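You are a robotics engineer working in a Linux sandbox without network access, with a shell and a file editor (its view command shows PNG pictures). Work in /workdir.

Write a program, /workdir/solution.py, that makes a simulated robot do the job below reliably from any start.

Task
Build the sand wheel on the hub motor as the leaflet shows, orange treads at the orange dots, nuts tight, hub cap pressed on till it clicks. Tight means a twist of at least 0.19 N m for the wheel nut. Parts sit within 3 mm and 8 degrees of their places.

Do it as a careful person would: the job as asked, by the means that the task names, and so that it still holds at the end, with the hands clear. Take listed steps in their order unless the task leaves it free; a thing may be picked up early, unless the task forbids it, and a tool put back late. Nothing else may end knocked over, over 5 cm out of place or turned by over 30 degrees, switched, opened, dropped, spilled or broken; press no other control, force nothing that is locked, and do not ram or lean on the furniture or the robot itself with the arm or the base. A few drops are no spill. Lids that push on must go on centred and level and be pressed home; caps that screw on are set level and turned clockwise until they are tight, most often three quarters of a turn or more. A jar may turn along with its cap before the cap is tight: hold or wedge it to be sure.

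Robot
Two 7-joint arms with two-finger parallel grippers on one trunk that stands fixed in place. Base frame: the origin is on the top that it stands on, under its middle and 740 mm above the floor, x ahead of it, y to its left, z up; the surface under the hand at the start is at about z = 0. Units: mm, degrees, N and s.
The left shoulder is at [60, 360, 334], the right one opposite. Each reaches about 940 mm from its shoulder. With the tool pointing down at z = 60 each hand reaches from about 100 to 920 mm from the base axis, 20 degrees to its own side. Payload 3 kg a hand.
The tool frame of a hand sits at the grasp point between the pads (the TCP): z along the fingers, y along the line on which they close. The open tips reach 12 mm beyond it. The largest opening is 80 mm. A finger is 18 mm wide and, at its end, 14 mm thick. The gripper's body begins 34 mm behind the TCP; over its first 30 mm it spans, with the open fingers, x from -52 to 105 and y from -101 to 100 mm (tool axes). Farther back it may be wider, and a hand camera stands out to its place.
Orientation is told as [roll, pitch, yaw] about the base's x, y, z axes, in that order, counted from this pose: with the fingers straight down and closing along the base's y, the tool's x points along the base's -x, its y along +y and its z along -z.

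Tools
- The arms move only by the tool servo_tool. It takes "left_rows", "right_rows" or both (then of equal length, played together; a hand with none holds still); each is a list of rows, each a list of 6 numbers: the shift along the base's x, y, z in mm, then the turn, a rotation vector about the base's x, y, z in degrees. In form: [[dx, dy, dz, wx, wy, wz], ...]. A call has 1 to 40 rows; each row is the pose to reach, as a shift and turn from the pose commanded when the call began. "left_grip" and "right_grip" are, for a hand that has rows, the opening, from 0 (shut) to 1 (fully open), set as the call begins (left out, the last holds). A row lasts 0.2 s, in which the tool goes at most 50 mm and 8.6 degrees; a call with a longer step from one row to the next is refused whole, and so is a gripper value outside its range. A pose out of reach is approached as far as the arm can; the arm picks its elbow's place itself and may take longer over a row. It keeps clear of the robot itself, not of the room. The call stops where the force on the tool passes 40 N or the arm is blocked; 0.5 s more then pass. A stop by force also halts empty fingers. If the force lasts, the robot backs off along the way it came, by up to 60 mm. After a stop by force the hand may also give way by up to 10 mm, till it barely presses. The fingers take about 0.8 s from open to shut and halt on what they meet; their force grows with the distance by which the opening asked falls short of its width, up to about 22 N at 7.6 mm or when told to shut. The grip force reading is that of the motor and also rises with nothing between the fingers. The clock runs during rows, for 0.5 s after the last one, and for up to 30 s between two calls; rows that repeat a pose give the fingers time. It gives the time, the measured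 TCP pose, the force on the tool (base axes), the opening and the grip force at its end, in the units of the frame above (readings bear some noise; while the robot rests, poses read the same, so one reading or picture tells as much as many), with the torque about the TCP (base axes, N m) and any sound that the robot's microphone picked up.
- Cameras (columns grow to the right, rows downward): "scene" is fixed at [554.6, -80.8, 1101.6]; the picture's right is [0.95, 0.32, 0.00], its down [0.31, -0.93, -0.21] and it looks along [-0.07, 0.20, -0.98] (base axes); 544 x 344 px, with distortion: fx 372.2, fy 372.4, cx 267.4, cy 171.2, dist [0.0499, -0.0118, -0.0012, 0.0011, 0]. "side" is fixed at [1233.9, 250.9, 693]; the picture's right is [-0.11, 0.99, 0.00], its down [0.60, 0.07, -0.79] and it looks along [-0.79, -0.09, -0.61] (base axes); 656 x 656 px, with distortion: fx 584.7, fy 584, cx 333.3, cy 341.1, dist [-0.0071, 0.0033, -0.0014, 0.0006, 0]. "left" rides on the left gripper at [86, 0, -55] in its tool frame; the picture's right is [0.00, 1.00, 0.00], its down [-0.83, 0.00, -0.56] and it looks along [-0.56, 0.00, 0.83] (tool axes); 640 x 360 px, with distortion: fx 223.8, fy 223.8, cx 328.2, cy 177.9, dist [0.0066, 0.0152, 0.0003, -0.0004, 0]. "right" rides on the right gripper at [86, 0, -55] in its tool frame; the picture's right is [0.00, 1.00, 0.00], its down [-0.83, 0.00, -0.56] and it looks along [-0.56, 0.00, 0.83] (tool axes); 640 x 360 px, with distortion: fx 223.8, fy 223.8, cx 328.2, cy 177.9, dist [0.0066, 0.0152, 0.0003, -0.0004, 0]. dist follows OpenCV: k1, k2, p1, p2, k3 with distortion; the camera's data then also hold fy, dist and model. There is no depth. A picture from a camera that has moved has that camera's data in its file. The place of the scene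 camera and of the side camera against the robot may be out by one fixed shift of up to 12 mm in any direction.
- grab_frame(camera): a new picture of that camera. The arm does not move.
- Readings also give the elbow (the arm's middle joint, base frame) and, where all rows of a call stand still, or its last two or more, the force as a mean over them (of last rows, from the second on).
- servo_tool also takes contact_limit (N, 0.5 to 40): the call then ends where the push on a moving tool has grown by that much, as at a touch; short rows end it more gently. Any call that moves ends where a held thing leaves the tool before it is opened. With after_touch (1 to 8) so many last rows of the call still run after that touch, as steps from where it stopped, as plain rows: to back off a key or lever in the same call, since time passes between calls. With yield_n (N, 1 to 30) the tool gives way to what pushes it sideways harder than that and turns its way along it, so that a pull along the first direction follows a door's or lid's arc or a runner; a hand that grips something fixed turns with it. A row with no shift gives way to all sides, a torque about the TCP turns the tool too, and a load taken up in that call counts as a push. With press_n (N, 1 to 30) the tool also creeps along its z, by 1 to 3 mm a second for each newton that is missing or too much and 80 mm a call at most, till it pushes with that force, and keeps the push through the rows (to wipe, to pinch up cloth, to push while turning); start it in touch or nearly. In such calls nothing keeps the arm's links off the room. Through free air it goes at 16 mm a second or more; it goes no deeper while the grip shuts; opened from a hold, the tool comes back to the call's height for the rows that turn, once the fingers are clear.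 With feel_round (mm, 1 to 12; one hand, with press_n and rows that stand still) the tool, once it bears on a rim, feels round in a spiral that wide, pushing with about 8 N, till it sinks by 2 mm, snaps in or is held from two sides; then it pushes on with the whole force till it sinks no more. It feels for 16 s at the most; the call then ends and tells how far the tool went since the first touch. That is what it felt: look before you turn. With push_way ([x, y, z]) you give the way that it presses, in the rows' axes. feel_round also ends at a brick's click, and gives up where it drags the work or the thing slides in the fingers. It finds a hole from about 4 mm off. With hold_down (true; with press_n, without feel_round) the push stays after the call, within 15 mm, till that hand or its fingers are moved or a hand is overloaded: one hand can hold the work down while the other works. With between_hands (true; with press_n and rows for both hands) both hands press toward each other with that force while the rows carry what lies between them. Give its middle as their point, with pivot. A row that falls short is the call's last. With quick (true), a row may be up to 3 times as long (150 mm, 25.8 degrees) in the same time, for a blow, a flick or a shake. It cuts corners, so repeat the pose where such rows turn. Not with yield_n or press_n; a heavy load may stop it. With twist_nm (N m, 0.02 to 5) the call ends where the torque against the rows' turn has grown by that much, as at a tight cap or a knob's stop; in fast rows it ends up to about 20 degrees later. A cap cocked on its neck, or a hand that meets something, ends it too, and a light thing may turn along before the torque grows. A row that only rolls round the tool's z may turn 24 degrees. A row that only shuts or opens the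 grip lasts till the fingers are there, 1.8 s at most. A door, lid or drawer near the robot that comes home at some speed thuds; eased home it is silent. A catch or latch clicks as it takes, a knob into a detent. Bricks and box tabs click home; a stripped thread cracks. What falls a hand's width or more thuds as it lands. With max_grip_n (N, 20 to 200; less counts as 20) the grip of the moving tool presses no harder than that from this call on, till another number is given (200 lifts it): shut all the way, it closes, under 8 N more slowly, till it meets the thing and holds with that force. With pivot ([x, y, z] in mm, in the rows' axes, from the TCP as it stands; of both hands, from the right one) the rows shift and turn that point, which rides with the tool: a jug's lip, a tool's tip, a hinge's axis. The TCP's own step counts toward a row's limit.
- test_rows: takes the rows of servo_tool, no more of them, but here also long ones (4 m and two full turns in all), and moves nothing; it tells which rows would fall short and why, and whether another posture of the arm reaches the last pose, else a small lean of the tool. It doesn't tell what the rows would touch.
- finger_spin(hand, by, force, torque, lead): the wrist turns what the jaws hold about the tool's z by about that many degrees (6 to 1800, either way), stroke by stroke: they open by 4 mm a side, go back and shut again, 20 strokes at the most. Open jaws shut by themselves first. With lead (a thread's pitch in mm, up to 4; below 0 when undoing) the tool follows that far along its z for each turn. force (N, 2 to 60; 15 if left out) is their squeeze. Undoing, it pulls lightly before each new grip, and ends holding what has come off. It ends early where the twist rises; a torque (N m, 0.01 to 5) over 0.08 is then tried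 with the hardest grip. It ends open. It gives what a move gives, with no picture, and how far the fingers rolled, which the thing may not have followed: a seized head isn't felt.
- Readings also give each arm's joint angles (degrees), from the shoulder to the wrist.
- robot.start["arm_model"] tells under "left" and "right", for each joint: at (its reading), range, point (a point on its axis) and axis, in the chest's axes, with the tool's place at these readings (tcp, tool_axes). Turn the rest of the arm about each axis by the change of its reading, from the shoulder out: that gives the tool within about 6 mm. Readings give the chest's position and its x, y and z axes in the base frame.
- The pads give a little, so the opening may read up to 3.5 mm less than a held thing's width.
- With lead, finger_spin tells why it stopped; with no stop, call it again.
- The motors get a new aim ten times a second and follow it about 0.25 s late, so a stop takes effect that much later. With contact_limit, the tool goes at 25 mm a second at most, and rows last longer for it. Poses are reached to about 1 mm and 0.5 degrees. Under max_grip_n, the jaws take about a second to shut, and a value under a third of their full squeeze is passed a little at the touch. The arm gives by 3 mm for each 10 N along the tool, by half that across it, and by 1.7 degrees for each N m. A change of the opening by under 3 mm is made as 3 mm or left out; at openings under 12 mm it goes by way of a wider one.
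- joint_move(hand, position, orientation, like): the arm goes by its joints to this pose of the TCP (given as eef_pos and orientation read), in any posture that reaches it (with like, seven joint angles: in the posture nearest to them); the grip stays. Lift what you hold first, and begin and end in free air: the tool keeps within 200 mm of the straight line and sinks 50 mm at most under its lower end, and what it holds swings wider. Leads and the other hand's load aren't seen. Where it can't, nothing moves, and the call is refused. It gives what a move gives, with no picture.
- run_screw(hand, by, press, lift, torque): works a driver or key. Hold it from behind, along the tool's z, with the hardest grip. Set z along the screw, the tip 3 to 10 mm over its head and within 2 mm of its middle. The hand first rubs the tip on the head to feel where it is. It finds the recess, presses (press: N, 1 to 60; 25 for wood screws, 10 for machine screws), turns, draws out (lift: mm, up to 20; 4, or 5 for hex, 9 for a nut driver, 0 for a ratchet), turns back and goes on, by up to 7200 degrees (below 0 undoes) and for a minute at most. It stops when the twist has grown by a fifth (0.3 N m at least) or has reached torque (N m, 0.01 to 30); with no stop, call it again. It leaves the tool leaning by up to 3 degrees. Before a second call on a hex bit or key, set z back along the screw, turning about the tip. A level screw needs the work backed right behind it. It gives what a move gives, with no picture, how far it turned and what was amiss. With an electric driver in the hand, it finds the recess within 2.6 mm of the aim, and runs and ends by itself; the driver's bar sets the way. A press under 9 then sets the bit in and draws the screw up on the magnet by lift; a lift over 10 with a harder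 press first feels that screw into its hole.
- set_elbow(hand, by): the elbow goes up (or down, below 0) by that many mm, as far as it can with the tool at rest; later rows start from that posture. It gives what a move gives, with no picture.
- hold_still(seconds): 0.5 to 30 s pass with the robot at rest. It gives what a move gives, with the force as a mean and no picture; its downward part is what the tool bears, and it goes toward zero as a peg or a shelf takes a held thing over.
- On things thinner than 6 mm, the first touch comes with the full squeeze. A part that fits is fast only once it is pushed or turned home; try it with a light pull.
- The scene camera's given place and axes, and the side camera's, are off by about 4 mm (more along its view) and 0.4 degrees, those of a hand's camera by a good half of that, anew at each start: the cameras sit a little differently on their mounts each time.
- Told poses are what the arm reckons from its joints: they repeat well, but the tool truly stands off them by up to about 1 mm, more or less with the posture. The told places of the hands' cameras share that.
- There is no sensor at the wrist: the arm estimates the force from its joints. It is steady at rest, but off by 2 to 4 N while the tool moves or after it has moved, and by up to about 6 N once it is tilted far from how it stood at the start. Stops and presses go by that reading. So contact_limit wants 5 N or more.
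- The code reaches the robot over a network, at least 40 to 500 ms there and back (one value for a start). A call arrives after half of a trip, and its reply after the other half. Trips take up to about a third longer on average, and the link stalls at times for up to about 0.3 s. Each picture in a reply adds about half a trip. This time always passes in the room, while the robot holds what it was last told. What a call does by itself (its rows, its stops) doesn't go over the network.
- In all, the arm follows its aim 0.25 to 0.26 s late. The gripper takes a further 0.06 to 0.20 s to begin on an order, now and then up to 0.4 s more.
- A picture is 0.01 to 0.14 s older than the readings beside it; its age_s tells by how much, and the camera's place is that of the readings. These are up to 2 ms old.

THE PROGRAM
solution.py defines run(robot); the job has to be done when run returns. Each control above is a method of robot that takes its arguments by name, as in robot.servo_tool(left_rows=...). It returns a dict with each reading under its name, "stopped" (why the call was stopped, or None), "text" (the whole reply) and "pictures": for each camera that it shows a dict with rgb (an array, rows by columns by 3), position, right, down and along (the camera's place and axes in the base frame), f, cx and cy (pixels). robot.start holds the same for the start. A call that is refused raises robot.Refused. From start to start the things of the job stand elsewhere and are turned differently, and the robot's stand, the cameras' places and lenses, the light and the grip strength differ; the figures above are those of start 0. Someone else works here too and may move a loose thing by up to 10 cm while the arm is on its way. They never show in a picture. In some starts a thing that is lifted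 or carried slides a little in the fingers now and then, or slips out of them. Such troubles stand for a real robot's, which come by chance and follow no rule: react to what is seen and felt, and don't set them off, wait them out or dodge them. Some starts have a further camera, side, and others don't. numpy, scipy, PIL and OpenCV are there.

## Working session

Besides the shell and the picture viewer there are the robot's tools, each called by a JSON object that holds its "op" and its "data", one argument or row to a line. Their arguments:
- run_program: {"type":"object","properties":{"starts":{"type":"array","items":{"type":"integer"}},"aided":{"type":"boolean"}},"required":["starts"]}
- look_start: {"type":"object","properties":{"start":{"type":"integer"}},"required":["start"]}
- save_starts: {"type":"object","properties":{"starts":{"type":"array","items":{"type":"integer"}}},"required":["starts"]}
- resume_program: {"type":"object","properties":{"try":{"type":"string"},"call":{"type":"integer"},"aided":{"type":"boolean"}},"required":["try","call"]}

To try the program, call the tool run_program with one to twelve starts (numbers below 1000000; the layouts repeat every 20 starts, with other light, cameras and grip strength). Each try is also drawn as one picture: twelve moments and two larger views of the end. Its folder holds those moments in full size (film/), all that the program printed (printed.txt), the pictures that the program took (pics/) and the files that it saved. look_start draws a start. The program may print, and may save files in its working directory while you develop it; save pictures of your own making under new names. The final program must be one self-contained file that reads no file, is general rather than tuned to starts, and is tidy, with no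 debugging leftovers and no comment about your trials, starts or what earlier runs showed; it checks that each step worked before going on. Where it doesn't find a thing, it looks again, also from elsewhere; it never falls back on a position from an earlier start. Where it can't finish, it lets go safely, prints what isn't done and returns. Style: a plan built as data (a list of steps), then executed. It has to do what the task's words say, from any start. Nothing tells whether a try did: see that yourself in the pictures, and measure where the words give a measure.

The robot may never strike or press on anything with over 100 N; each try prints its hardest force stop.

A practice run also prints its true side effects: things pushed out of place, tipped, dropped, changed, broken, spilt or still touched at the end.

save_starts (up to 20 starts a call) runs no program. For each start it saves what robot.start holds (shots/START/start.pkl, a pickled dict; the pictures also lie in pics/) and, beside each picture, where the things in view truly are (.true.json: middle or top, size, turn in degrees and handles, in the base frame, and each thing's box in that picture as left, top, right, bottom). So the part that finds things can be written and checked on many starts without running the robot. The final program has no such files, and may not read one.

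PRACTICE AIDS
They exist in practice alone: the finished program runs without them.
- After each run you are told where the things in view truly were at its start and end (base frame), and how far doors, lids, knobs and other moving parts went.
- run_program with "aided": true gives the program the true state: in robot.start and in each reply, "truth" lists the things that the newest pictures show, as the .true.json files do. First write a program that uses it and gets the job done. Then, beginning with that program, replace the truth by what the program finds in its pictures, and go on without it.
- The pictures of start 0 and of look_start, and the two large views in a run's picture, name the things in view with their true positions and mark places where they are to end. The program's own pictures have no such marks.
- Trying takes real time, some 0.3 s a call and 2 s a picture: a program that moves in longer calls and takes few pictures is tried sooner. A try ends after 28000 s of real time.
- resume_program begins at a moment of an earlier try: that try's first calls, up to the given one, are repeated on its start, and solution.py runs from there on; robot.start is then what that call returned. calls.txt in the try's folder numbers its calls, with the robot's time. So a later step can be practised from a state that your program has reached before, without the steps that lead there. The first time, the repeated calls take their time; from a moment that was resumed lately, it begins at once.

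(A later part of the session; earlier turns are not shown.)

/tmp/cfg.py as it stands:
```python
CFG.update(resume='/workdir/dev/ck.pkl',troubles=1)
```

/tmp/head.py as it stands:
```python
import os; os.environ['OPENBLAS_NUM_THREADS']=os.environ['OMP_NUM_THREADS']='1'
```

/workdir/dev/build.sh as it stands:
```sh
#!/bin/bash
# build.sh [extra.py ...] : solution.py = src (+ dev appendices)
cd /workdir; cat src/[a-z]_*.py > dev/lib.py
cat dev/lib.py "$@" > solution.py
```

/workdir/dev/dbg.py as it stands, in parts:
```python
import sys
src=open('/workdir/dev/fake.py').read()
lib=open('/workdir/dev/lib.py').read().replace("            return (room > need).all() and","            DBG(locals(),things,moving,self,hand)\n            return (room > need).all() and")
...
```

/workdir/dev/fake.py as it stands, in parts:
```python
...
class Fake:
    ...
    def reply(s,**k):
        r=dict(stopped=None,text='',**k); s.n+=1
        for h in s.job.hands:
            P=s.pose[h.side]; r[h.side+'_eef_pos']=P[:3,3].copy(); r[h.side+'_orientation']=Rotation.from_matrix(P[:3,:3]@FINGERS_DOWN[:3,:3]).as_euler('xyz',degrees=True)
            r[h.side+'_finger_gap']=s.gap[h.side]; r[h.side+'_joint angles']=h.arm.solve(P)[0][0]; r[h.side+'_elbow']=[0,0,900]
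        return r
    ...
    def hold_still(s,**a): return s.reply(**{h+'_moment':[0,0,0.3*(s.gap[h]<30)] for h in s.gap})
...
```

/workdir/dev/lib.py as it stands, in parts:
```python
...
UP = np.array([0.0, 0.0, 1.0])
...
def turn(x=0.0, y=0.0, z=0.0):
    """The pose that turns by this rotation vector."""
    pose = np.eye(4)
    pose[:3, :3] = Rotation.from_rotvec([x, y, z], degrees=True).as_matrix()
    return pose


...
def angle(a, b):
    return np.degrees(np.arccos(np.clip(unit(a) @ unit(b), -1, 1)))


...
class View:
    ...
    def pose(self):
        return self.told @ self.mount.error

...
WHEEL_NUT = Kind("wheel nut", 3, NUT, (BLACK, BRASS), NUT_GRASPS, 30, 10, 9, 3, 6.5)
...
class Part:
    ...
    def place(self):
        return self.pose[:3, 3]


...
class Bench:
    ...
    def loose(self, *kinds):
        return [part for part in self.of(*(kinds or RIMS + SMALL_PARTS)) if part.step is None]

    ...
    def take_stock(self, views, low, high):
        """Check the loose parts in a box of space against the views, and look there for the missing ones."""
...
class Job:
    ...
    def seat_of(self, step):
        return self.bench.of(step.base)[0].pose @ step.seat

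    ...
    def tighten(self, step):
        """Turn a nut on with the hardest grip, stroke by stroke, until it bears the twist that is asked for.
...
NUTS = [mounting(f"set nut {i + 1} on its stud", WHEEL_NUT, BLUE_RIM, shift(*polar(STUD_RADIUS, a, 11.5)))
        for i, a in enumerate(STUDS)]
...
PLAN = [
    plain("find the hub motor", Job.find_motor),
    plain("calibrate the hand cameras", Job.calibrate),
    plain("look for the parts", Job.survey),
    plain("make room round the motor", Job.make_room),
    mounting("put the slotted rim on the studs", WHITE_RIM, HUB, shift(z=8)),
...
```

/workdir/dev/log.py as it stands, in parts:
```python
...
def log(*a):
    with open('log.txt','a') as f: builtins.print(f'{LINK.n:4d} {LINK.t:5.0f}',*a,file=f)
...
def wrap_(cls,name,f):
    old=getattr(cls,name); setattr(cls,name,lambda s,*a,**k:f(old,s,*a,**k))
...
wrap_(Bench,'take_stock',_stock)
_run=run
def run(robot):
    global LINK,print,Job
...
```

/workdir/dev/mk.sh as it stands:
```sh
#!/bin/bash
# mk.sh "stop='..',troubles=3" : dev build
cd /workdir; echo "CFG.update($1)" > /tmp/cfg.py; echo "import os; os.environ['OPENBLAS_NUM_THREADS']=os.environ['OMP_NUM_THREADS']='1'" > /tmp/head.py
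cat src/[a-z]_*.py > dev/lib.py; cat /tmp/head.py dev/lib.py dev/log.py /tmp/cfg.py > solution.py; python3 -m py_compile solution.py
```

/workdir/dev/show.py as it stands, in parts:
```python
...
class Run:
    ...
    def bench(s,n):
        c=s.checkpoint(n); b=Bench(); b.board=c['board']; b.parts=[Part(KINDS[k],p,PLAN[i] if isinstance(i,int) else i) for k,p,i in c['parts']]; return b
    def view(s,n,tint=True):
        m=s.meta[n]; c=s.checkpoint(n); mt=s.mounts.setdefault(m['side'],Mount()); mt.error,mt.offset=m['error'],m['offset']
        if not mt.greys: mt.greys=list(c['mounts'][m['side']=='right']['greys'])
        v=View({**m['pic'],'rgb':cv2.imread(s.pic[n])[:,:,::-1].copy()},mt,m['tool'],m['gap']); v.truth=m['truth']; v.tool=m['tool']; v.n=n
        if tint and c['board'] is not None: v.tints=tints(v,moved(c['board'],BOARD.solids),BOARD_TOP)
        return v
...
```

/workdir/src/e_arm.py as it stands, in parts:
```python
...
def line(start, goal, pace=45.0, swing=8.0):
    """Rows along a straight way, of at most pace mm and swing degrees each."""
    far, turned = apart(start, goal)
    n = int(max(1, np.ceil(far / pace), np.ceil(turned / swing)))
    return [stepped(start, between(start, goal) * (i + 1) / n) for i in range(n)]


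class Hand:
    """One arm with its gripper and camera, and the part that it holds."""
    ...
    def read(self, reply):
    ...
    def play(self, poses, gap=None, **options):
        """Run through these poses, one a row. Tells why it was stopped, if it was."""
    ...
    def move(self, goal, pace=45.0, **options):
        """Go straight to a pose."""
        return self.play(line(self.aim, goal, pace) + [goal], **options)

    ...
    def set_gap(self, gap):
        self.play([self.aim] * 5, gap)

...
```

```bash
cd /workdir; cat src/d_find.py dev/ev.py dev/fake.py dev/show.py
```

```text
# ---------------------------------------------------------------- finding things

ORANGE, BLACK, RED, BRASS, BLUE = range(5)
CELL = 3.0
SURE, PLAIN = 0.3, 0.42     # the scores from which a fitted part is believed, and is beyond doubt

# The rounds of a search, each allowing for more glare: in what share of the views a cell has to be
# tinted, how much the tints count in a score, and the score that a nut or the cap needs.
ROUNDS = ((0.72, 1.0, PLAIN), (0.55, 1.0, SURE + 0.05), (0.38, 0.5, SURE + 0.07))


def ramp(value, none, full):
    return np.clip((value - none) / (full - none), 0, 1)


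def board_grey(view, board, top):
    """The colour that the grey board has in the light and shade at each pixel."""
    small = cv2.resize(view.rgb.astype(np.float32), None, fx=0.25, fy=0.25, interpolation=cv2.INTER_AREA)
    u, v = np.meshgrid(np.arange(1.5, view.size[0], 4), np.arange(1.5, view.size[1], 4))
    rays = np.stack([u - view.centre[0], v - view.centre[1], 0 * u + view.f], -1) @ view.pose[:3, :3].T
    places = view.eye + rays * (top - view.eye[2]) / np.minimum(rays[..., 2:], -1e-6)
    neutral = (np.ptp(small, axis=2) < 0.3 * small.max(2)) & (view.clear[::4, ::4] > 0)
    on_board = neutral & (outside(board, places) < 1)
    grey = usual = np.median(view.mount.greys or [np.full(3, 125.0)], axis=0)
    if on_board.sum() > 100:
        grey = np.percentile(small[on_board], 60, axis=0)
        view.mount.greys.append(grey)
        grey = grey * np.clip(grey.mean(), 0.65 * usual.mean(), 1.3 * usual.mean()) / grey.mean()
    lit, light = small.mean(2) / grey.mean(), np.ones_like(u)
    for _ in range(3):
        plain = on_board & (lit > 0.68 * light) & (lit < 1.4)
        light = (ndimage.gaussian_filter(lit * plain, 4) + 0.02) / (ndimage.gaussian_filter(1.0 * plain, 4) + 0.02)
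    return (cv2.resize(np.minimum(light, 1.1), tuple(view.size))[..., None] * grey).astype(np.float32)


def tints(view, board, top):
    """For each pixel, how orange, black, red, brassy and blue it is, from 0 to 255."""
    r, g, b = np.moveaxis(view.rgb / board_grey(view, board, top) + 0.02, 2, 0)
    warm, yellow, bright = np.log(r / g), np.log(g / b), np.maximum(r, np.maximum(g, b))
    orange = ramp(warm, 0.27, 0.4) * ramp(yellow / np.maximum(warm, 0.1), 0.55, 0.8)
    red = ramp(warm, 0.45, 0.7) * ramp(yellow / np.maximum(warm, 0.1), 0.7, 0.5)
    black = ramp(bright, 0.75, 0.55) * ramp(np.abs(r - g), 0.12, 0.07) * ramp(np.abs(g - b), 0.2, 0.12)
    brass = ramp(yellow, 0.35, 0.55) * ramp(warm, 0.45, 0.3) * ramp(warm, -0.2, -0.08)
    blue = ramp(warm + yellow, -0.15, -0.35)
    return (255 * np.dstack([orange, black, red, brass, blue])).astype(np.uint8)


def find_discs(view, radius, height, most=4):
    """The likeliest middles of level discs of this size."""
    xs, ys = np.arange(0, 1000, 2.0), np.arange(-300, 400, 2.0)
    uv = view.project(np.stack([*np.meshgrid(xs, ys), np.full((len(ys), len(xs)), height)], -1))
    flat = sample(view.rgb, uv)
    dx, dy = cv2.Sobel(flat, cv2.CV_32F, 1, 0), cv2.Sobel(flat, cv2.CV_32F, 0, 1)
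    norm = ((dx * dx + dy * dy).sum(2) + 3000) / np.maximum(view.inside(uv), 1e-6)
    span = np.arange(-radius // 2 - 5, radius // 2 + 6) * 2.0
    x, y = np.meshgrid(span, span)
    ring, twice = np.exp(-0.5 * ((np.hypot(x, y) - radius) / 2.5) ** 2), 2 * np.arctan2(y, x)
    votes = (cv2.filter2D((dx * dx - dy * dy).sum(2) / norm, -1, ring * np.cos(twice))
             + cv2.filter2D(2 * (dx * dy).sum(2) / norm, -1, ring * np.sin(twice)))
    rows, columns = np.nonzero(votes == ndimage.maximum_filter(votes, 15))
    best = np.argsort(-votes[rows, columns])[:most]
    return np.c_[xs[columns[best]], ys[rows[best]], np.full(len(best), height)]


def find_level(shape, radius, height, view, headings=range(0, 120, 10)):
    """Poses and scores, best first, of a rim or of the motor standing level."""
    found = []
    for middle in find_discs(view, radius, height):
        guesses = [fit(shape, shift(*middle) @ turn(z=a), [view], (4, 2, 1), level(4, 5)) for a in headings]
        found.append(fit(shape, max(guesses, key=lambda guess: guess[1])[0], [view], give=level(4, 5, 4)))
    return sorted(found, key=lambda guess: -guess[1])


def level(slide, swing, rise=1.5, lean=0.7):
    """How a thing that rests on a level face may stray."""
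    return np.diag(np.array([slide, slide, rise, lean, lean, swing], float) ** 2)


class Hull:
    """The cells of a box of space that show in each tint from wherever they are seen."""

    def __init__(self, views, low, high, taken):
        self.low = np.array(low, float)
        form = np.ceil((np.array(high) - self.low) / CELL).astype(int)
        self.cells = np.moveaxis(np.indices(form, np.float32), 0, -1) * np.float32(CELL) + np.float32(low)
        self.shares = np.zeros((*form, 4), np.float16)
        for first in range(0, form[0], 20):
            self.shares[first:first + 20] = self.vote(views, self.cells[first:first + 20])
        self.fill(ROUNDS[-1][0])
        self.drop(taken)
        self.shares[~self.filled] = 0

    @staticmethod
    def vote(views, cells):
        """Each cell's share of each tint, over the views that show it; near ones count more."""
        votes, weight = np.zeros((*cells.shape[:3], 4)), np.zeros(cells.shape[:3])
        count = np.zeros(cells.shape[:3], int)
        for view in views:
            uv = view.project(cells)
            shown = view.inside(uv)
            shown[shown] = sample(view.clear, uv[shown]) > 0.5
            near = 1e4 / np.sum((cells[shown] - view.eye) ** 2, 1)
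            votes[shown] += near[:, None] * sample(view.tints, uv[shown])[:, :BLUE] / 255
            weight[shown] += near
            count += shown
        return votes / (weight[..., None] + 1e-9) * (count >= min(3, len(views)))[..., None]

    def fill(self, least):
        self.filled = self.shares.sum(3) > least

    def of(self, kind):
        """The filled cells that have this kind's tints."""
        return self.filled & (self.shares[..., list(kind.tints)].sum(3) > 0.5)

    def drop(self, covers):
        cells = self.cells[self.filled]
        self.filled[self.filled] = ~np.concatenate([covers(some) for some in np.array_split(cells, 12)])

    def seed(self, kind):
        """The middle of the densest lump of this kind's tint, and its bulk against the kind's."""
        cells = (self.filled & (self.shares[..., kind.tints[0]] > 0.5)).astype(np.float32)
        spread = 0.45 * kind.shape.radius / CELL
        lump = (ndimage.gaussian_filter(cells, spread, mode="constant")
                - ndimage.gaussian_filter(cells, 2 * spread, mode="constant", truncate=2.5))
        peak = np.unravel_index(lump.argmax(), lump.shape)
        whole = kind.shape.density(spread * CELL) - kind.shape.density(2 * spread * CELL)
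        return self.cells[peak].astype(float), lump[peak] / whole

    def settle(self, kind, seed, floor=None):
        """Poses near the seed, best first, in which the shape lies snugly within the hull.

        With the height of a floor, only poses in which it rests on that."""
        first = np.maximum(((seed - self.low) / CELL).astype(int) - 22, 0)
        cells = np.pad(self.of(kind)[tuple(slice(i, i + 45) for i in first)], 4)
        depth = ndimage.distance_transform_edt(~cells) - ndimage.distance_transform_edt(cells)
        depth = ndimage.gaussian_filter(CELL * (depth - 0.5 * np.sign(depth)), 0.6)
        fields = np.stack([depth, *np.gradient(depth, CELL)], -1)
        ups = [up for up in itertools.product((-1, 0, 1), repeat=3) if any(up)]
        if floor is not None:
            ups = [up for up, _ in kind.shape.rests] + kind.shape.round_part * [(0.9, 0, 0.44)]
        spins = np.array([(turn(z=a) @ inv(frame(np.zeros(3), up, [0.3, 0.5, 0.81])))[:3, :3]
                          for up in ups for a in range(0, 360, 30)])
        places, damping = np.tile(seed, (len(spins), 1)), np.repeat([1.0, 0.1], 3)
        if floor is not None:
            places[:, 2] = floor - (kind.shape.corners @ spins[:, 2].T).min(0)
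            damping[2:5] = 1e6
        for _ in range(14):
            arms = kind.shape.corners @ spins.transpose(0, 2, 1)
            index = (arms + places[:, None] - self.low) / CELL - first + 4
            nearest = np.clip(np.round(index).astype(int), 0, np.array(depth.shape) - 1)
            values = fields[nearest[..., 0], nearest[..., 1], nearest[..., 2]]
            normal = values[..., 1:]
            off = values[..., 0] + CELL * np.sum(normal * (index - nearest), 2)
            trust = np.where(off > 0, 1.0, 0.35) / (1 + (off / 4) ** 2)
            slope = np.concatenate([normal, np.radians(np.cross(arms, normal))], 2)
            weighted = (slope * trust[..., None]).transpose(0, 2, 1)
            step = -np.linalg.solve(weighted @ slope + np.diag(damping), weighted @ off[..., None])[..., 0]
            places += step[:, :3]
            spins = Rotation.from_rotvec(step[:, 3:], degrees=True).as_matrix() @ spins
        poses = np.tile(np.eye(4), (len(spins), 1, 1))
        poses[:, :3, :3], poses[:, :3, 3] = spins, places
        cost = (np.where(off > 0, 1.0, 0.35) * np.log1p((off / 2.5) ** 2)).mean(1)
        best = []
        for i in np.argsort(cost + 9 * (np.linalg.norm(places - seed, axis=1) > 0.7 * kind.shape.radius)):
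            if len(best) < len(spins) // 8 and all(kind.shape.differs(poses[i], other) > 7 for other in best):
                best.append(poses[i])
        return best


def tint_share(kind, pose, views, screens=()):
    """How much of the shape's skin shows in the tints that it has."""
    if not kind.tints:
        return 1.0
    shape, right, total = kind.shape, 0.0, 5.0
    for view in views:
        points = apply(pose, shape.skin)
        uv = view.project(points)
        shown = view.inside(uv) & ~hidden(shape.solids, shape.skin, apply(inv(pose), view.eye), 2.5)
        shown &= (sample(view.clear, uv) > 0.5) & ~hidden(screens, points, view.eye)
        tint = np.where(shape.skin[shown, 2] < 0, kind.tints[-1], kind.tints[0])
        right += sample(view.tints, uv[shown])[np.arange(len(tint)), tint].sum() / 255
        total += len(tint)
    return right / total


def nearest_views(views, place, most=5):
    showing = [v for v in views if v.inside(v.project(place), 10) and sample(v.clear, v.project(place)) > 0.5]
    return sorted(showing, key=lambda view: np.linalg.norm(view.eye - place))[:most]


def clutter(shape, pose, views):
    """How much the views show of edges within the shape's outline where it has none."""
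    found = [np.zeros(1)]
    for view in views:
        covered = np.zeros_like(view.clear)
        for block in shape.blocks:
            cv2.fillConvexPoly(covered, view.outline(apply(pose, block)), 1)
        uv = np.argwhere(covered & view.clear)[:, ::-1]
        edges = view.project(apply(pose, shape.points[shape.seen(apply(inv(pose), view.eye))]))
        uv = uv[view.inside(uv) & (cKDTree(edges).query(uv)[0] > 2.2)]
        change = np.linalg.norm([sample(view.rgb, uv + d) - sample(view.rgb, uv - d) for d in np.eye(2)], axis=(0, 2))
        found.append(plainness(change / 2, sample(view.rgb, uv).mean(1)) ** 2)
    return np.concatenate(found).mean()


def identify(kind, guesses, views, screens, doubt=0.0, colour=1.0):
    """The pose, near one of the guesses, that agrees best with the views, and its score.

    While the score is under doubt, the turned poses that look much the same are tried too.
    colour is how much the tints count beside the edges; glare spoils them in a near view."""
    shape, views = kind.shape, nearest_views(views, guesses[0][:3, 3], 6)

    def best_of(poses):
        for number, reaches, most in ((3, (4, 2, 1.2), 8), (6, (3, 2, 1.5, 1), 2), (6, (2, 1.5, 1, 1), 1)):
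            fitted = [fit(shape, pose, views[:number], reaches, (4, 6), screens) for pose in poses]
            scores = [score * (1 - colour + colour * tint_share(kind, pose, views[:number], screens))
                      for pose, score in fitted]
            poses = [fitted[i][0] for i in np.argsort(scores)[::-1][:most]]
        return poses[0], max(scores)

    if not views:
        return guesses[0], 0.0
    pose, score = best_of(guesses)
    while shape.twins and 0.1 < score < doubt:
        twin, rival = best_of([pose @ twin for twin in shape.twins])
        if rival - clutter(shape, twin, views) < score - clutter(shape, pose, views) + 0.01:
            break
        pose, score = twin, rival
    return pose, score


def find_parts(wanted, views, low, high, taken, screens, floor):
    """Up to the wanted number of each kind within a box of space, as (kind, pose)."""
    if not wanted:
        return []
    hull, found, wanted = Hull(views, low, high, taken), [], dict(wanted)
    for (least, colour, needed), kind in itertools.product(ROUNDS, wanted):
        if not wanted[kind]:
            continue
        hull.fill(least)
        for other, place in found:
            hull.drop(lambda cells: outside(moved(place, other.shape.solids), cells) < (4 if other is kind else 6))
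        for _ in range(2 * wanted[kind] + 3):
            seed, bulk = hull.seed(kind)
            if bulk < 0.3 or not wanted[kind]:
                break
            guesses = hull.settle(kind, seed, floor(seed)) + hull.settle(kind, seed)
            pose, score = identify(kind, guesses, views, screens, 1.0, colour)
            hull.drop(lambda cells: np.linalg.norm(cells - seed, axis=1) < 0.5 * kind.shape.radius)
            enough = score > (needed if kind.shape.round_part else SURE + 0.05)
            if enough and outside(screens, apply(pose, kind.shape.skin)).min() > -3:
                found.append((kind, pose))
                wanted[kind] -= 1
                screens = np.concatenate([screens, moved(pose, kind.shape.solids)])
                hull.drop(lambda cells: outside(moved(pose, kind.shape.solids), cells) < 4)
    return found
# ev.py N ... : run the finder on the survey datasets
import sys; args=sys.argv[1:]; sys.argv=['x']; exec(open('/workdir/dev/show.py').read())
import time,re
cv2.setNumThreads(1); np.set_printoptions(precision=1)
def terr(kind,pose,truth):
    c=apply(pose,[3.6,0,-3.85] if kind.shape is TREAD else [0,0,{'slotted rim':6,'outer rim':1.5,'hub motor':14}.get(kind.name,0)])
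    T=[t for t in truth if t['name']==kind.name]
    if not T: return 99,0,None
    t=min(T,key=lambda t:np.linalg.norm(c-t['centre'])); return np.linalg.norm(c-t['centre']),angle(pose[:3,2],UP)-t['tilt'],t
def dataset(n):
    R=Run(glob.glob(f'/workdir/runs/02[12]_start{n}')[0].split('/')[-1])
    ns=eval(re.search(r'stock \d+ views (\[.*\])',open(R.dir+'/log.txt').read()).group(1))
    views=[R.view(k) for k in ns]; b=R.bench(ns[0])
    truth=list({(t['name'],tuple(t['centre'])):t for v in views for t in v.truth if t['name'] in KINDS}.values())
    return R,views,b,truth
for n in args:
    R,views,b,truth=dataset(int(n)); t0=time.time()
    b.take_stock(views,np.array([0,-140,1.5]),np.array([930,340,75])); t0=time.time()-t0; out=[]; seen=[]; low={}
    for p in b.loose():
        e,a,t=terr(p.kind,p.pose,truth); sc=identify(p.kind,[p.pose],views,b.screens(p))[1]
        if e>2.5 or abs(a)>5: out.append(f'WRONG {p.kind.name} {p.place.round()} e{e:.1f} a{a:.0f} sc{sc:.2f}')
        else: seen.append(t['centre']); low[p.kind.name[0:2]]=min(low.get(p.kind.name[0:2],1),round(float(sc),2))
    if b.missing(): out+=[f"MISS {t['name']} {t['centre']} t{t['tilt']}" for t in truth if t['name']!='hub motor' and min(np.linalg.norm(np.subtract(t['centre'],c)) for c in seen)>3]
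    print(n,f'{t0:.0f}s',*[f'{k}{v}' for k,v in low.items()],*out,flush=True)
    pickle.dump([(p.kind.name,p.pose) for p in b.parts],open(f'/workdir/dev/lay{int(n)%20}.pkl','wb'))
import os,sys; os.environ['OPENBLAS_NUM_THREADS']='1'
exec(open('/workdir/dev/lib.py').read())
import pickle,time
np.set_printoptions(precision=1,suppress=True,linewidth=170)
KINDS={k.name:k for k in (HUB,)+RIMS+SMALL_PARTS}
class Fake:
    class Refused(Exception): pass
    def __init__(s,n):
        s.start=pickle.load(open(f'/workdir/shots/{n%20}/start.pkl','rb')); s.t=0; s.n=0; s.tests=0; s.pose={}; s.gap={}; s.job=None
        for side in('left','right'):
            h=Hand(s,side,None); s.pose[side]=h.pose; s.gap[side]=80.
    def reply(s,**k):
        r=dict(stopped=None,text='',**k); s.n+=1
        for h in s.job.hands:
            P=s.pose[h.side]; r[h.side+'_eef_pos']=P[:3,3].copy(); r[h.side+'_orientation']=Rotation.from_matrix(P[:3,:3]@FINGERS_DOWN[:3,:3]).as_euler('xyz',degrees=True)
            r[h.side+'_finger_gap']=s.gap[h.side]; r[h.side+'_joint angles']=h.arm.solve(P)[0][0]; r[h.side+'_elbow']=[0,0,900]
        return r
    def servo_tool(s,**a):
        for side in('left','right'):
            rows=a.get(side+'_rows')
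            if rows is None: continue
            d=np.diff(np.vstack([np.zeros(6),rows]),axis=0); assert len(rows)<=40 and np.linalg.norm(d[:,:3],axis=1).max()<=50
            P=[s.pose[side]]+[stepped(s.pose[side],np.array(r)) for r in rows]; assert max(apart(p,q)[1] for p,q in zip(P,P[1:]))<=8.6
            s.pose[side]=P[-1]; s.t+=0.2*len(rows)+0.8
            if side+'_grip' in a: s.gap[side]=80*a[side+'_grip'] or s.width
        return s.reply(**({'heard':'snap'} if 'press_n' in a else {}))
    def test_rows(s,**a):
        s.tests+=1; (k,rows),=a.items(); side=k[:-5]; h=s.job.hands[side=='right']
        m=h.arm.solve([stepped(s.pose[side],np.array(r)) for r in rows])[1]
        return dict(text='every row is in reach' if m.min()>-3 else 'short')
    def grab_frame(s,**a): return s.reply()
    def finger_spin(s,**a): s.job.spin(); return {**s.reply(),'stopped':'twist'}
    def hold_still(s,**a): return s.reply(**{h+'_moment':[0,0,0.3*(s.gap[h]<30)] for h in s.gap})
    def joint_move(s,hand,**a): s.pose[hand]=s.job.hands[hand=='right'].home; return s.reply()
class V: pass
def identify(kind,guesses,*a,**k): return guesses[0],0.6
def fit(shape,pose,*a,**k): return pose,0.6
def go(n,verbose):
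    R=Fake(n); job=Job(R); R.job=job; R.width=0; t0=time.time(); notes=[]
    job.look=lambda hand:V()
    job.bench.parts=[Part(KINDS[k],p,'fixed' if k=='hub motor' else None) for k,p in pickle.load(open(f'/workdir/dev/lay{n}.pkl','rb'))]
    job.bench.board=job.bench.parts[0].pose@shift(z=-57)@turn(z=-90); job.bench.take_stock=lambda *a:None
    g=job.grip
    def grip(take): R.width=take.width; notes.append(f'{take.hand.side[0]}:w{take.width:.0f},l{lean(take.tool):.0f},g{take.gap-take.width:.0f},c{take.cost:.0f}'); g(take); R.width=0
    job.grip=grip
    sd=job.set_down
    def set_down(h): notes.append('ASIDE'); p=h.load; sd(h); notes.append(f'{p.place.round()} t{angle(p.pose[:3,2],UP):.0f}')
    job.set_down=set_down
    def spin():
        for p in job.bench.of(WHEEL_NUT):
            if p.step: p.pose[2,3]=job.seat_of(p.step)[2,3]
    job.spin=spin
    out=[]
    for h in job.hands:
        k=len(job.look_round(job.bench.parts[0].place,4,[h],155,(-10,22)))
        if k<4: out.append(f'calib {h.side} {k}')
    for step in PLAN[2:]:
        t1=time.time(); notes.clear(); f0=len(job.planner.failed)
        for k in range(3):
            try: job.tidy_up(); step.action(job,step); break
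            except Trouble as t: notes.append('TROUBLE '+str(t))
        odd=len(notes)>1 or time.time()-t1>6 or len(job.planner.failed)>f0
        if verbose or odd: out.append(f"{step.words}: {' '.join(notes)} [{time.time()-t1:.0f}s fails {len(job.planner.failed)-f0}]")
        if sum('TROUBLE' in x for x in notes)>2: break
    print(f'== {n}: cpu {time.time()-t0:.0f}s sim {R.t:.0f}s calls {R.n} tests {R.tests}\n  '+'\n  '.join(out),flush=True)
for n in sys.argv[1:]: go(int(n.rstrip('v')),n.endswith('v'))
# show.py RUN cols scale n[:full|:raw] ... : pictures of a dev run with the fits drawn -> view/a.png
import sys,glob,os; os.environ['OPENBLAS_NUM_THREADS']='1'
exec(open('/workdir/dev/meas.py').read())
KINDS={k.name:k for k in (HUB,)+RIMS+SMALL_PARTS}
class Run:
    def __init__(s,name):
        s.dir=f'/workdir/runs/{name}'; d=pickle.load(open(s.dir+'/dbg.pkl','rb')); s.meta,s.fits,s.ck=d['meta'],d['fits'],d['ck']
        pics=sorted((p for p in glob.glob(s.dir+'/pics/*.png') if not os.path.basename(p).startswith('000')),key=lambda p:int(os.path.basename(p).split('_')[0]))
        s.pic=dict(zip(sorted(s.meta),pics[-len(s.meta):])); s.mounts={}
    def checkpoint(s,n): return pickle.loads(s.ck[max(k for k in s.ck if k<=n)])
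    def bench(s,n):
        c=s.checkpoint(n); b=Bench(); b.board=c['board']; b.parts=[Part(KINDS[k],p,PLAN[i] if isinstance(i,int) else i) for k,p,i in c['parts']]; return b
    def view(s,n,tint=True):
        m=s.meta[n]; c=s.checkpoint(n); mt=s.mounts.setdefault(m['side'],Mount()); mt.error,mt.offset=m['error'],m['offset']
        if not mt.greys: mt.greys=list(c['mounts'][m['side']=='right']['greys'])
        v=View({**m['pic'],'rgb':cv2.imread(s.pic[n])[:,:,::-1].copy()},mt,m['tool'],m['gap']); v.truth=m['truth']; v.tool=m['tool']; v.n=n
        if tint and c['board'] is not None: v.tints=tints(v,moved(c['board'],BOARD.solids),BOARD_TOP)
        return v
if __name__=='__main__' and sys.argv[0].endswith('show.py'):
    R=Run(sys.argv[1]); cols=int(sys.argv[2]); sc=float(sys.argv[3]); ims=[]
    for a in sys.argv[4:]:
        n,_,mode=a.partition(':'); n=int(n); v=R.view(n,False)
        items=[(KINDS[k].shape,p) for m,k,_,p,_ in R.fits if abs(m)==n and (m>0 or mode=='full')]
        if mode in('full','raw') or not items:
            im=(255*(v.rgb[:,:,::-1]/255.)**0.7).astype(np.uint8); im=cv2.resize(im,None,fx=sc,fy=sc,interpolation=cv2.INTER_CUBIC)
            for sh,T in (items if mode!='raw' else []):
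                for u in v.project(apply(T,sh.points[sh.seen(apply(inv(T),v.eye))])): cv2.circle(im,tuple(np.round(np.clip(u,-9,9999)*sc).astype(int)),0,(0,255,255),-1)
        else: im=overlay(v,items[-1:] if mode!='bare' else [],sc,(100,80),items[-1][1][:3,3])
        cv2.putText(im,a,(3,14),0,0.5,(0,255,0),1); ims.append(im)
    H=max(i.shape[0] for i in ims); W=max(i.shape[1] for i in ims)
    grid([cv2.copyMakeBorder(i,0,H-i.shape[0],0,W-i.shape[1],0) for i in ims],cols)
```

```bash
cd /workdir; mkdir -p /tmp/lays; cp dev/lay*.pkl /tmp/lays/; bash dev/build.sh; sed -i "s/r\[h.side+'_finger_gap'\]=s.gap\[h.side\];/r[h.side+'_finger_gap']=s.gap[h.side]; r[h.side+'_moment']=[0,0,0.3*(s.gap[h.side]<30)];/" dev/fake.py; python3 - <<'E'
import re
s=open('/workdir/dev/fake.py').read()
s=s.replace("""    def hold_still(s,**a): return s.reply(**{h+'_moment':[0,0,0.3*(s.gap[h]<30)] for h in s.gap})\n""","")
s=s.replace("dev/lay{n}.pkl","../tmp/lays/lay{n}.pkl")
open('/workdir/dev/fake.py','w').write(s)
E
(timeout 560 python3 dev/ev.py 20 21 22 23 24 25 26 27 28 29 > /tmp/ev1.txt 2>&1 & timeout 560 python3 dev/ev.py 30 31 32 33 34 35 36 37 38 39 > /tmp/ev2.txt 2>&1; wait); cat /tmp/ev1.txt /tmp/ev2.txt
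```

```text
20 67s sl0.7 ou0.54 or0.53 hu0.52 bl0.53 wh0.58
21 75s sl0.69 ou0.54 or0.54 hu0.55 bl0.57 wh0.58
22 75s sl0.65 ou0.5 or0.53 hu0.48 bl0.49 wh0.48
23 71s sl0.63 ou0.5 or0.48 hu0.52 bl0.41 wh0.5
24 102s sl0.59 ou0.5 or0.5 hu0.54 bl0.51 wh0.53
25 109s sl0.73 ou0.51 or0.53 hu0.57 bl0.54 wh0.55
30 68s sl0.63 ou0.54 or0.55 hu0.55 bl0.5 wh0.56
31 84s sl0.67 ou0.53 or0.5 hu0.52 bl0.44 wh0.52
32 80s sl0.6 ou0.5 or0.52 hu0.47 bl0.49 wh0.54
33 82s sl0.64 ou0.49 or0.5 hu0.47 bl0.47 wh0.48
34 87s sl0.63 ou0.52 or0.51 hu0.6 bl0.44 wh0.57
35 71s sl0.64 ou0.52 or0.49 hu0.46 bl0.41 wh0.49
```

```bash
cd /workdir; (timeout 560 python3 dev/ev.py 26 27 28 29 > /tmp/ev1.txt 2>&1 & timeout 560 python3 dev/ev.py 36 37 38 39 > /tmp/ev2.txt 2>&1; wait); cat /tmp/ev1.txt /tmp/ev2.txt
```

```text
26 71s sl0.66 ou0.52 or0.56 hu0.52 bl0.52 wh0.52
27 102s sl0.67 ou0.52 or0.53 hu0.54 bl0.5 wh0.54
28 78s sl0.67 ou0.53 or0.54 hu0.57 bl0.51 wh0.61
29 75s sl0.64 ou0.5 or0.5 hu0.59 bl0.42 wh0.52
36 79s sl0.69 ou0.54 or0.54 hu0.57 bl0.54 wh0.59
37 73s sl0.68 ou0.55 or0.54 hu0.58 bl0.52 wh0.59
38 88s sl0.64 ou0.49 or0.46 bl0.41 wh0.51 WRONG hub cap [ 88. 203.  14.] e2.8 a0 sc0.47
39 85s sl0.67 ou0.52 or0.51 hu0.57 bl0.49 wh0.47
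```

```bash
cd /workdir; grep -n "stock" runs/028_start63/log.txt | head -20; grep -n "stock" runs/028_start64/log.txt | head; grep -n "stock" runs/028_start71/log.txt | head -20
```

```text
5:  75   102    stock 13 views [37, 40, 43, 46, 49, 52, 55, 60, 63, 66, 69, 72, 75] 68s missing {}
190: 461   762    stock 5 views [449, 452, 455, 458, 461] 30s missing {'wheel nut': 1}
199: 485   828    stock 5 views [473, 476, 479, 482, 485] 41s missing {'wheel nut': 2}
246: 609  1175    stock 13 views [571, 574, 577, 580, 583, 586, 589, 594, 597, 600, 603, 606, 609] 9s missing {}
5:  75   104    stock 13 views [37, 40, 43, 46, 49, 52, 55, 60, 63, 66, 69, 72, 75] 87s missing {}
202: 502  1084    stock 5 views [490, 493, 496, 499, 502] 12s missing {}
264: 648  1422    stock 13 views [610, 613, 616, 619, 622, 625, 628, 633, 636, 639, 642, 645, 648] 7s missing {}
11:  78    89    stock 12 views [37, 40, 43, 46, 49, 52, 55, 60, 63, 66, 69, 78] 69s missing {}
229: 553  1155    stock 5 views [541, 544, 547, 550, 553] 30s missing {'wheel nut': 1}
249: 603  1213    stock 10 views [568, 571, 574, 577, 580, 585, 588, 591, 594, 603] 32s missing {'wheel nut': 1}
272: 655  1276    stock 10 views [620, 623, 626, 629, 632, 637, 640, 643, 646, 655] 7s missing {}
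```

```bash
cd /workdir; (timeout 560 python3 dev/fake.py 3 7 14 17 19 > /tmp/f1.txt 2>&1 & timeout 560 python3 dev/fake.py 0 4 5 8 11 > /tmp/f2.txt 2>&1; wait); cat /tmp/f1.txt /tmp/f2.txt | cut -c1-260
```

```text
  it bears 0.30 N m
  it bears 0.30 N m
  it bears 0.30 N m
== 3: cpu 70s sim 942s calls 433 tests 98
  make room round the motor: l:w52,l0,g14,c1 ASIDE [687. 151.  45.] t0 [2s fails 0]
  put a black tread in slot 8: l:w52,l16,g14,c5 r:w26,l53,g14,c0 [2s fails 0]
  put a black tread in slot 9: l:w52,l1,g14,c2 TROUBLE the hands found no way to pass the black tread on ASIDE [660. 264.  10.] t90 l:w52,l15,g14,c7 r:w26,l53,g14,c0 [3s fails 0]
  set nut 1 on its stud: r:w25,l0,g14,c2 [9s fails 0]
  set the hub cap on: r:w32,l30,g14,c10 l:w32,l75,g14,c0 [15s fails 0]
  it bears 0.30 N m
  it bears 0.30 N m
  it bears 0.30 N m
== 7: cpu 52s sim 945s calls 442 tests 99
  make room round the motor: l:w52,l0,g14,c4 ASIDE [390. 265.  17.] t90 [2s fails 0]
  put an orange tread in slot 7: r:w57,l1,g14,c7 l:w52,l60,g14,c0 [2s fails 0]
  put a black tread in slot 6: r:w52,l15,g14,c5 l:w26,l58,g14,c0 [3s fails 0]
  put a black tread in slot 8: l:w57,l0,g14,c5 TROUBLE the hands found no way to pass the black tread on ASIDE [480. 265.  17.] t90 r:w52,l15,g14,c6 l:w26,l58,g14,c0 [4s fails 0]
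  put a black tread in slot 9: l:w52,l0,g14,c6 r:w26,l52,g14,c0 [2s fails 0]
  set nut 1 on its stud: r:w25,l0,g14,c2 [8s fails 0]
  it bears 0.30 N m
  it bears 0.30 N m
  it bears 0.30 N m
== 14: cpu 59s sim 969s calls 458 tests 100
  make room round the motor: r:w52,l1,g14,c5 ASIDE [392. 265.  17.] t90 [2s fails 0]
  put an orange tread in slot 7: r:w57,l1,g14,c8 l:w52,l53,g14,c0 [1s fails 0]
  put a black tread in slot 6: r:w52,l15,g14,c5 l:w26,l53,g14,c0 [3s fails 0]
  put a black tread in slot 8: l:w52,l17,g14,c6 r:w26,l53,g14,c0 [2s fails 0]
  put a black tread in slot 9: r:w57,l2,g14,c9 TROUBLE the hands found no way to pass the black tread on ASIDE [751. -21.  28.] t90 r:w52,l15,g14,c4 l:w26,l58,g14,c0 [3s fails 0]
  set nut 1 on its stud: r:w25,l0,g14,c2 [7s fails 0]
  set the hub cap on: r:w32,l0,g14,c5 l:w32,l90,g14,c0 [13s fails 0]
  it bears 0.30 N m
  it bears 0.30 N m
  it bears 0.30 N m
== 17: cpu 53s sim 832s calls 383 tests 87
  put an orange tread in slot 7: l:w52,l45,g14,c11 TROUBLE the hands found no way to pass the orange tread on ASIDE [605. 152.  45.] t0 l:w52,l0,g14,c1 [2s fails 0]
  set nut 1 on its stud: r:w25,l0,g14,c2 [6s fails 0]
  it bears 0.30 N m
  it bears 0.30 N m
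  it bears 0.30 N m
== 19: cpu 48s sim 977s calls 450 tests 103
  put an orange tread in slot 7: l:w57,l0,g14,c6 r:w52,l58,g14,c0 [1s fails 0]
  put a black tread in slot 6: l:w52,l0,g14,c4 r:w26,l45,g14,c0 [2s fails 0]
  put a black tread in slot 8: l:w26,l39,g14,c6 TROUBLE the hands found no way to pass the black tread on ASIDE [130.  87.  45.] t0 r:w26,l0,g14,c2 [4s fails 0]
  put a black tread in slot 9: l:w52,l18,g14,c7 TROUBLE the hands found no way to pass the black tread on ASIDE [751. 264.  17.] t90 l:w52,l15,g14,c7 r:w26,l53,g14,c0 [3s fails 0]
  set nut 3 on its stud: r:w15,l4,g14,c6 l:w25,l45,g14,c0 [2s fails 0]
  it bears 0.30 N m
  it bears 0.30 N m
  it bears 0.30 N m
== 0: cpu 63s sim 804s calls 366 tests 83
  put a black tread in slot 2: l:w26,l0,g14,c1 [7s fails 0]
  set nut 1 on its stud: r:w25,l0,g14,c2 [8s fails 0]
  it bears 0.30 N m
  it bears 0.30 N m
  it bears 0.30 N m
== 4: cpu 59s sim 926s calls 426 tests 97
  put a black tread in slot 6: l:w52,l16,g14,c4 r:w26,l58,g14,c0 [3s fails 0]
  put a black tread in slot 8: l:w52,l12,g14,c6 r:w26,l53,g14,c0 [2s fails 0]
  put a black tread in slot 9: r:w52,l15,g14,c2 TROUBLE the hands found no way to pass the black tread on ASIDE [604. 152.  45.] t0 r:w26,l0,g14,c1 [2s fails 0]
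  set nut 1 on its stud: r:w25,l0,g14,c2 [7s fails 0]
  set nut 3 on its stud: r:w15,l0,g14,c2 l:w25,l90,g14,c0 [8s fails 0]
  it bears 0.30 N m
  it bears 0.30 N m
  it bears 0.30 N m
== 5: cpu 62s sim 845s calls 399 tests 88
  put a black tread in slot 9: r:w52,l15,g14,c6 l:w26,l53,g14,c0 [2s fails 0]
  set nut 1 on its stud: r:w25,l0,g14,c2 [8s fails 0]
  set the hub cap on: r:w32,l15,g14,c3 l:w32,l79,g14,c0 [12s fails 0]
  it bears 0.30 N m
  it bears 0.30 N m
  it bears 0.30 N m
== 8: cpu 51s sim 914s calls 421 tests 95
  put an orange tread in slot 7: l:w52,l25,g14,c3 ASIDE [605. 152.  45.] t0 TROUBLE no hand could take the orange tread at [625. 227.  20.] l:w52,l16,g7,c10 r:w52,l53,g14,c0 [3s fails 0]
  put a black tread in slot 9: l:w52,l6,g7,c10 TROUBLE the hands found no way to pass the black tread on ASIDE [751. 265.  17.] t90 l:w52,l15,g14,c5 r:w26,l58,g14,c0 [2s fails 0]
  set nut 1 on its stud: r:w25,l0,g14,c2 [7s fails 0]
  it bears 0.30 N m
  it bears 0.30 N m
  it bears 0.30 N m
== 11: cpu 55s sim 904s calls 414 tests 100
  look for the parts:  [1s fails 2]
  make room round the motor: l:w52,l8,g14,c7 ASIDE [801. 265.  17.] t90 [1s fails 0]
  put a black tread in slot 9: l:w52,l15,g14,c5 r:w26,l58,g14,c0 [2s fails 0]
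  set nut 1 on its stud: r:w25,l0,g14,c2 [8s fails 0]
  set nut 3 on its stud: r:w15,l0,g14,c2 l:w25,l90,g14,c0 [8s fails 0]
```

```bash
cd /workdir; cat > /tmp/ts.py <<'E'
import sys; args=sys.argv[1:]; sys.argv=['x']; exec(open('/workdir/dev/show.py').read())
import time
cv2.setNumThreads(1); np.set_printoptions(precision=1,suppress=True)
def go(run,ns,low,high):
    R=Run(run); views=[R.view(k) for k in ns]; b=R.bench(ns[0])
    b.parts=[p for p in b.parts if not(p.kind is WHEEL_NUT and p.step is None)]
    t0=time.time(); b.take_stock(views,np.array(low),np.array(high))
    truth=list({(t['name'],tuple(t['centre'])):t for v in views for t in v.truth if t['name']=='wheel nut'}.values())
    print(run,ns[0],f'{time.time()-t0:.0f}s found',[(p.place.round().tolist(),round(angle(p.pose[:3,2],UP))) for p in b.loose(WHEEL_NUT)],'truth',[(t['centre'],t['tilt']) for t in truth],flush=True)
S=([0,-140,1.5],[930,340,75])
if args[0]=='a':
    go('028_start63',[449,452,455,458,461],[200,0,1.5],[500,300,180])
    go('028_start63',[473,476,479,482,485],[130,-20,1.5],[430,280,80])
    go('028_start71',[541,544,547,550,553],[100,100,1.5],[400,400,80])
else:
    go('028_start64',[610,613,616,619,622,625,628,633,636,639,642,645,648],*S)
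    go('028_start71',[568,571,574,577,580,585,588,591,594,603],*S)
E
(python3 /tmp/ts.py a > /tmp/a.txt 2>&1 & python3 /tmp/ts.py b > /tmp/b.txt 2>&1; wait); cat /tmp/a.txt /tmp/b.txt
```

```text
028_start63 449 31s found [([218.0, 253.0, 12.0], 0), ([277.0, 129.0, 23.0], 0), ([349.0, 151.0, 23.0], 0)] truth [([349.0, 151.0, 23.0], 0), ([277.0, 128.0, 23.0], 0), ([218.0, 252.0, 12.0], 0)]
028_start63 473 66s found [([218.0, 253.0, 12.0], 0), ([348.0, 152.0, 24.0], 10)] truth [([349.0, 151.0, 23.0], 0), ([276.0, 127.0, 23.0], 0), ([218.0, 252.0, 12.0], 0)]
028_start71 541 3s found [([183.0, 341.0, 11.0], 180)] truth [([538.0, -12.0, 133.0], 0), ([500.0, 54.0, 133.0], 0), ([183.0, 341.0, 12.0], 180)]
028_start64 610 7s found [([211.0, 235.0, 13.0], 62)] truth [([412.0, -12.0, 133.0], 0), ([210.0, 234.0, 12.0], 64), ([488.0, -12.0, 133.0], 0)]
028_start71 568 44s found [] truth [([538.0, -12.0, 133.0], 0), ([500.0, 54.0, 133.0], 0), ([183.0, 341.0, 12.0], 180)]
```

```bash
cd /workdir; python3 - <<'E'
s=open('dev/log.py').read()
s=s.replace("_run=run\n","""def _tight(old,s,step):
    TW=[]; og=Hand.set_gap
    def sg(h,gap):
        b=h.twist; og(h,gap)
        if gap==38: TW.append(round(b-h.twist,2))
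    Hand.set_gap=sg
    try: old(s,step)
    finally: log('   twists',TW); Hand.set_gap=og
    if step is NUTS[0]:
        h=min(s.hands,key=lambda h:np.linalg.norm(h.pose[:3,3]-s.seat_of(step)[:3,3])); st=h.aim; C=[]
        for _ in range(5):
            h.set_gap(25); h.play(line(st,st@turn(z=24),swing=4)); b=h.twist; h.set_gap(38); C.append(round(b-h.twist,2)); h.move(st)
        log('   control',C)
wrap_(Job,'tighten',_tight)
for _st in PLAN:
    if _st.words.startswith('tighten'): _st.action=lambda job,_,n=NUTS[int(_st.words[-1])-1]:job.tighten(n)
_run=run
""")
open('dev/log.py','w').write(s)
E
bash dev/mk.sh "troubles=14"
```

```text
(no output)
```

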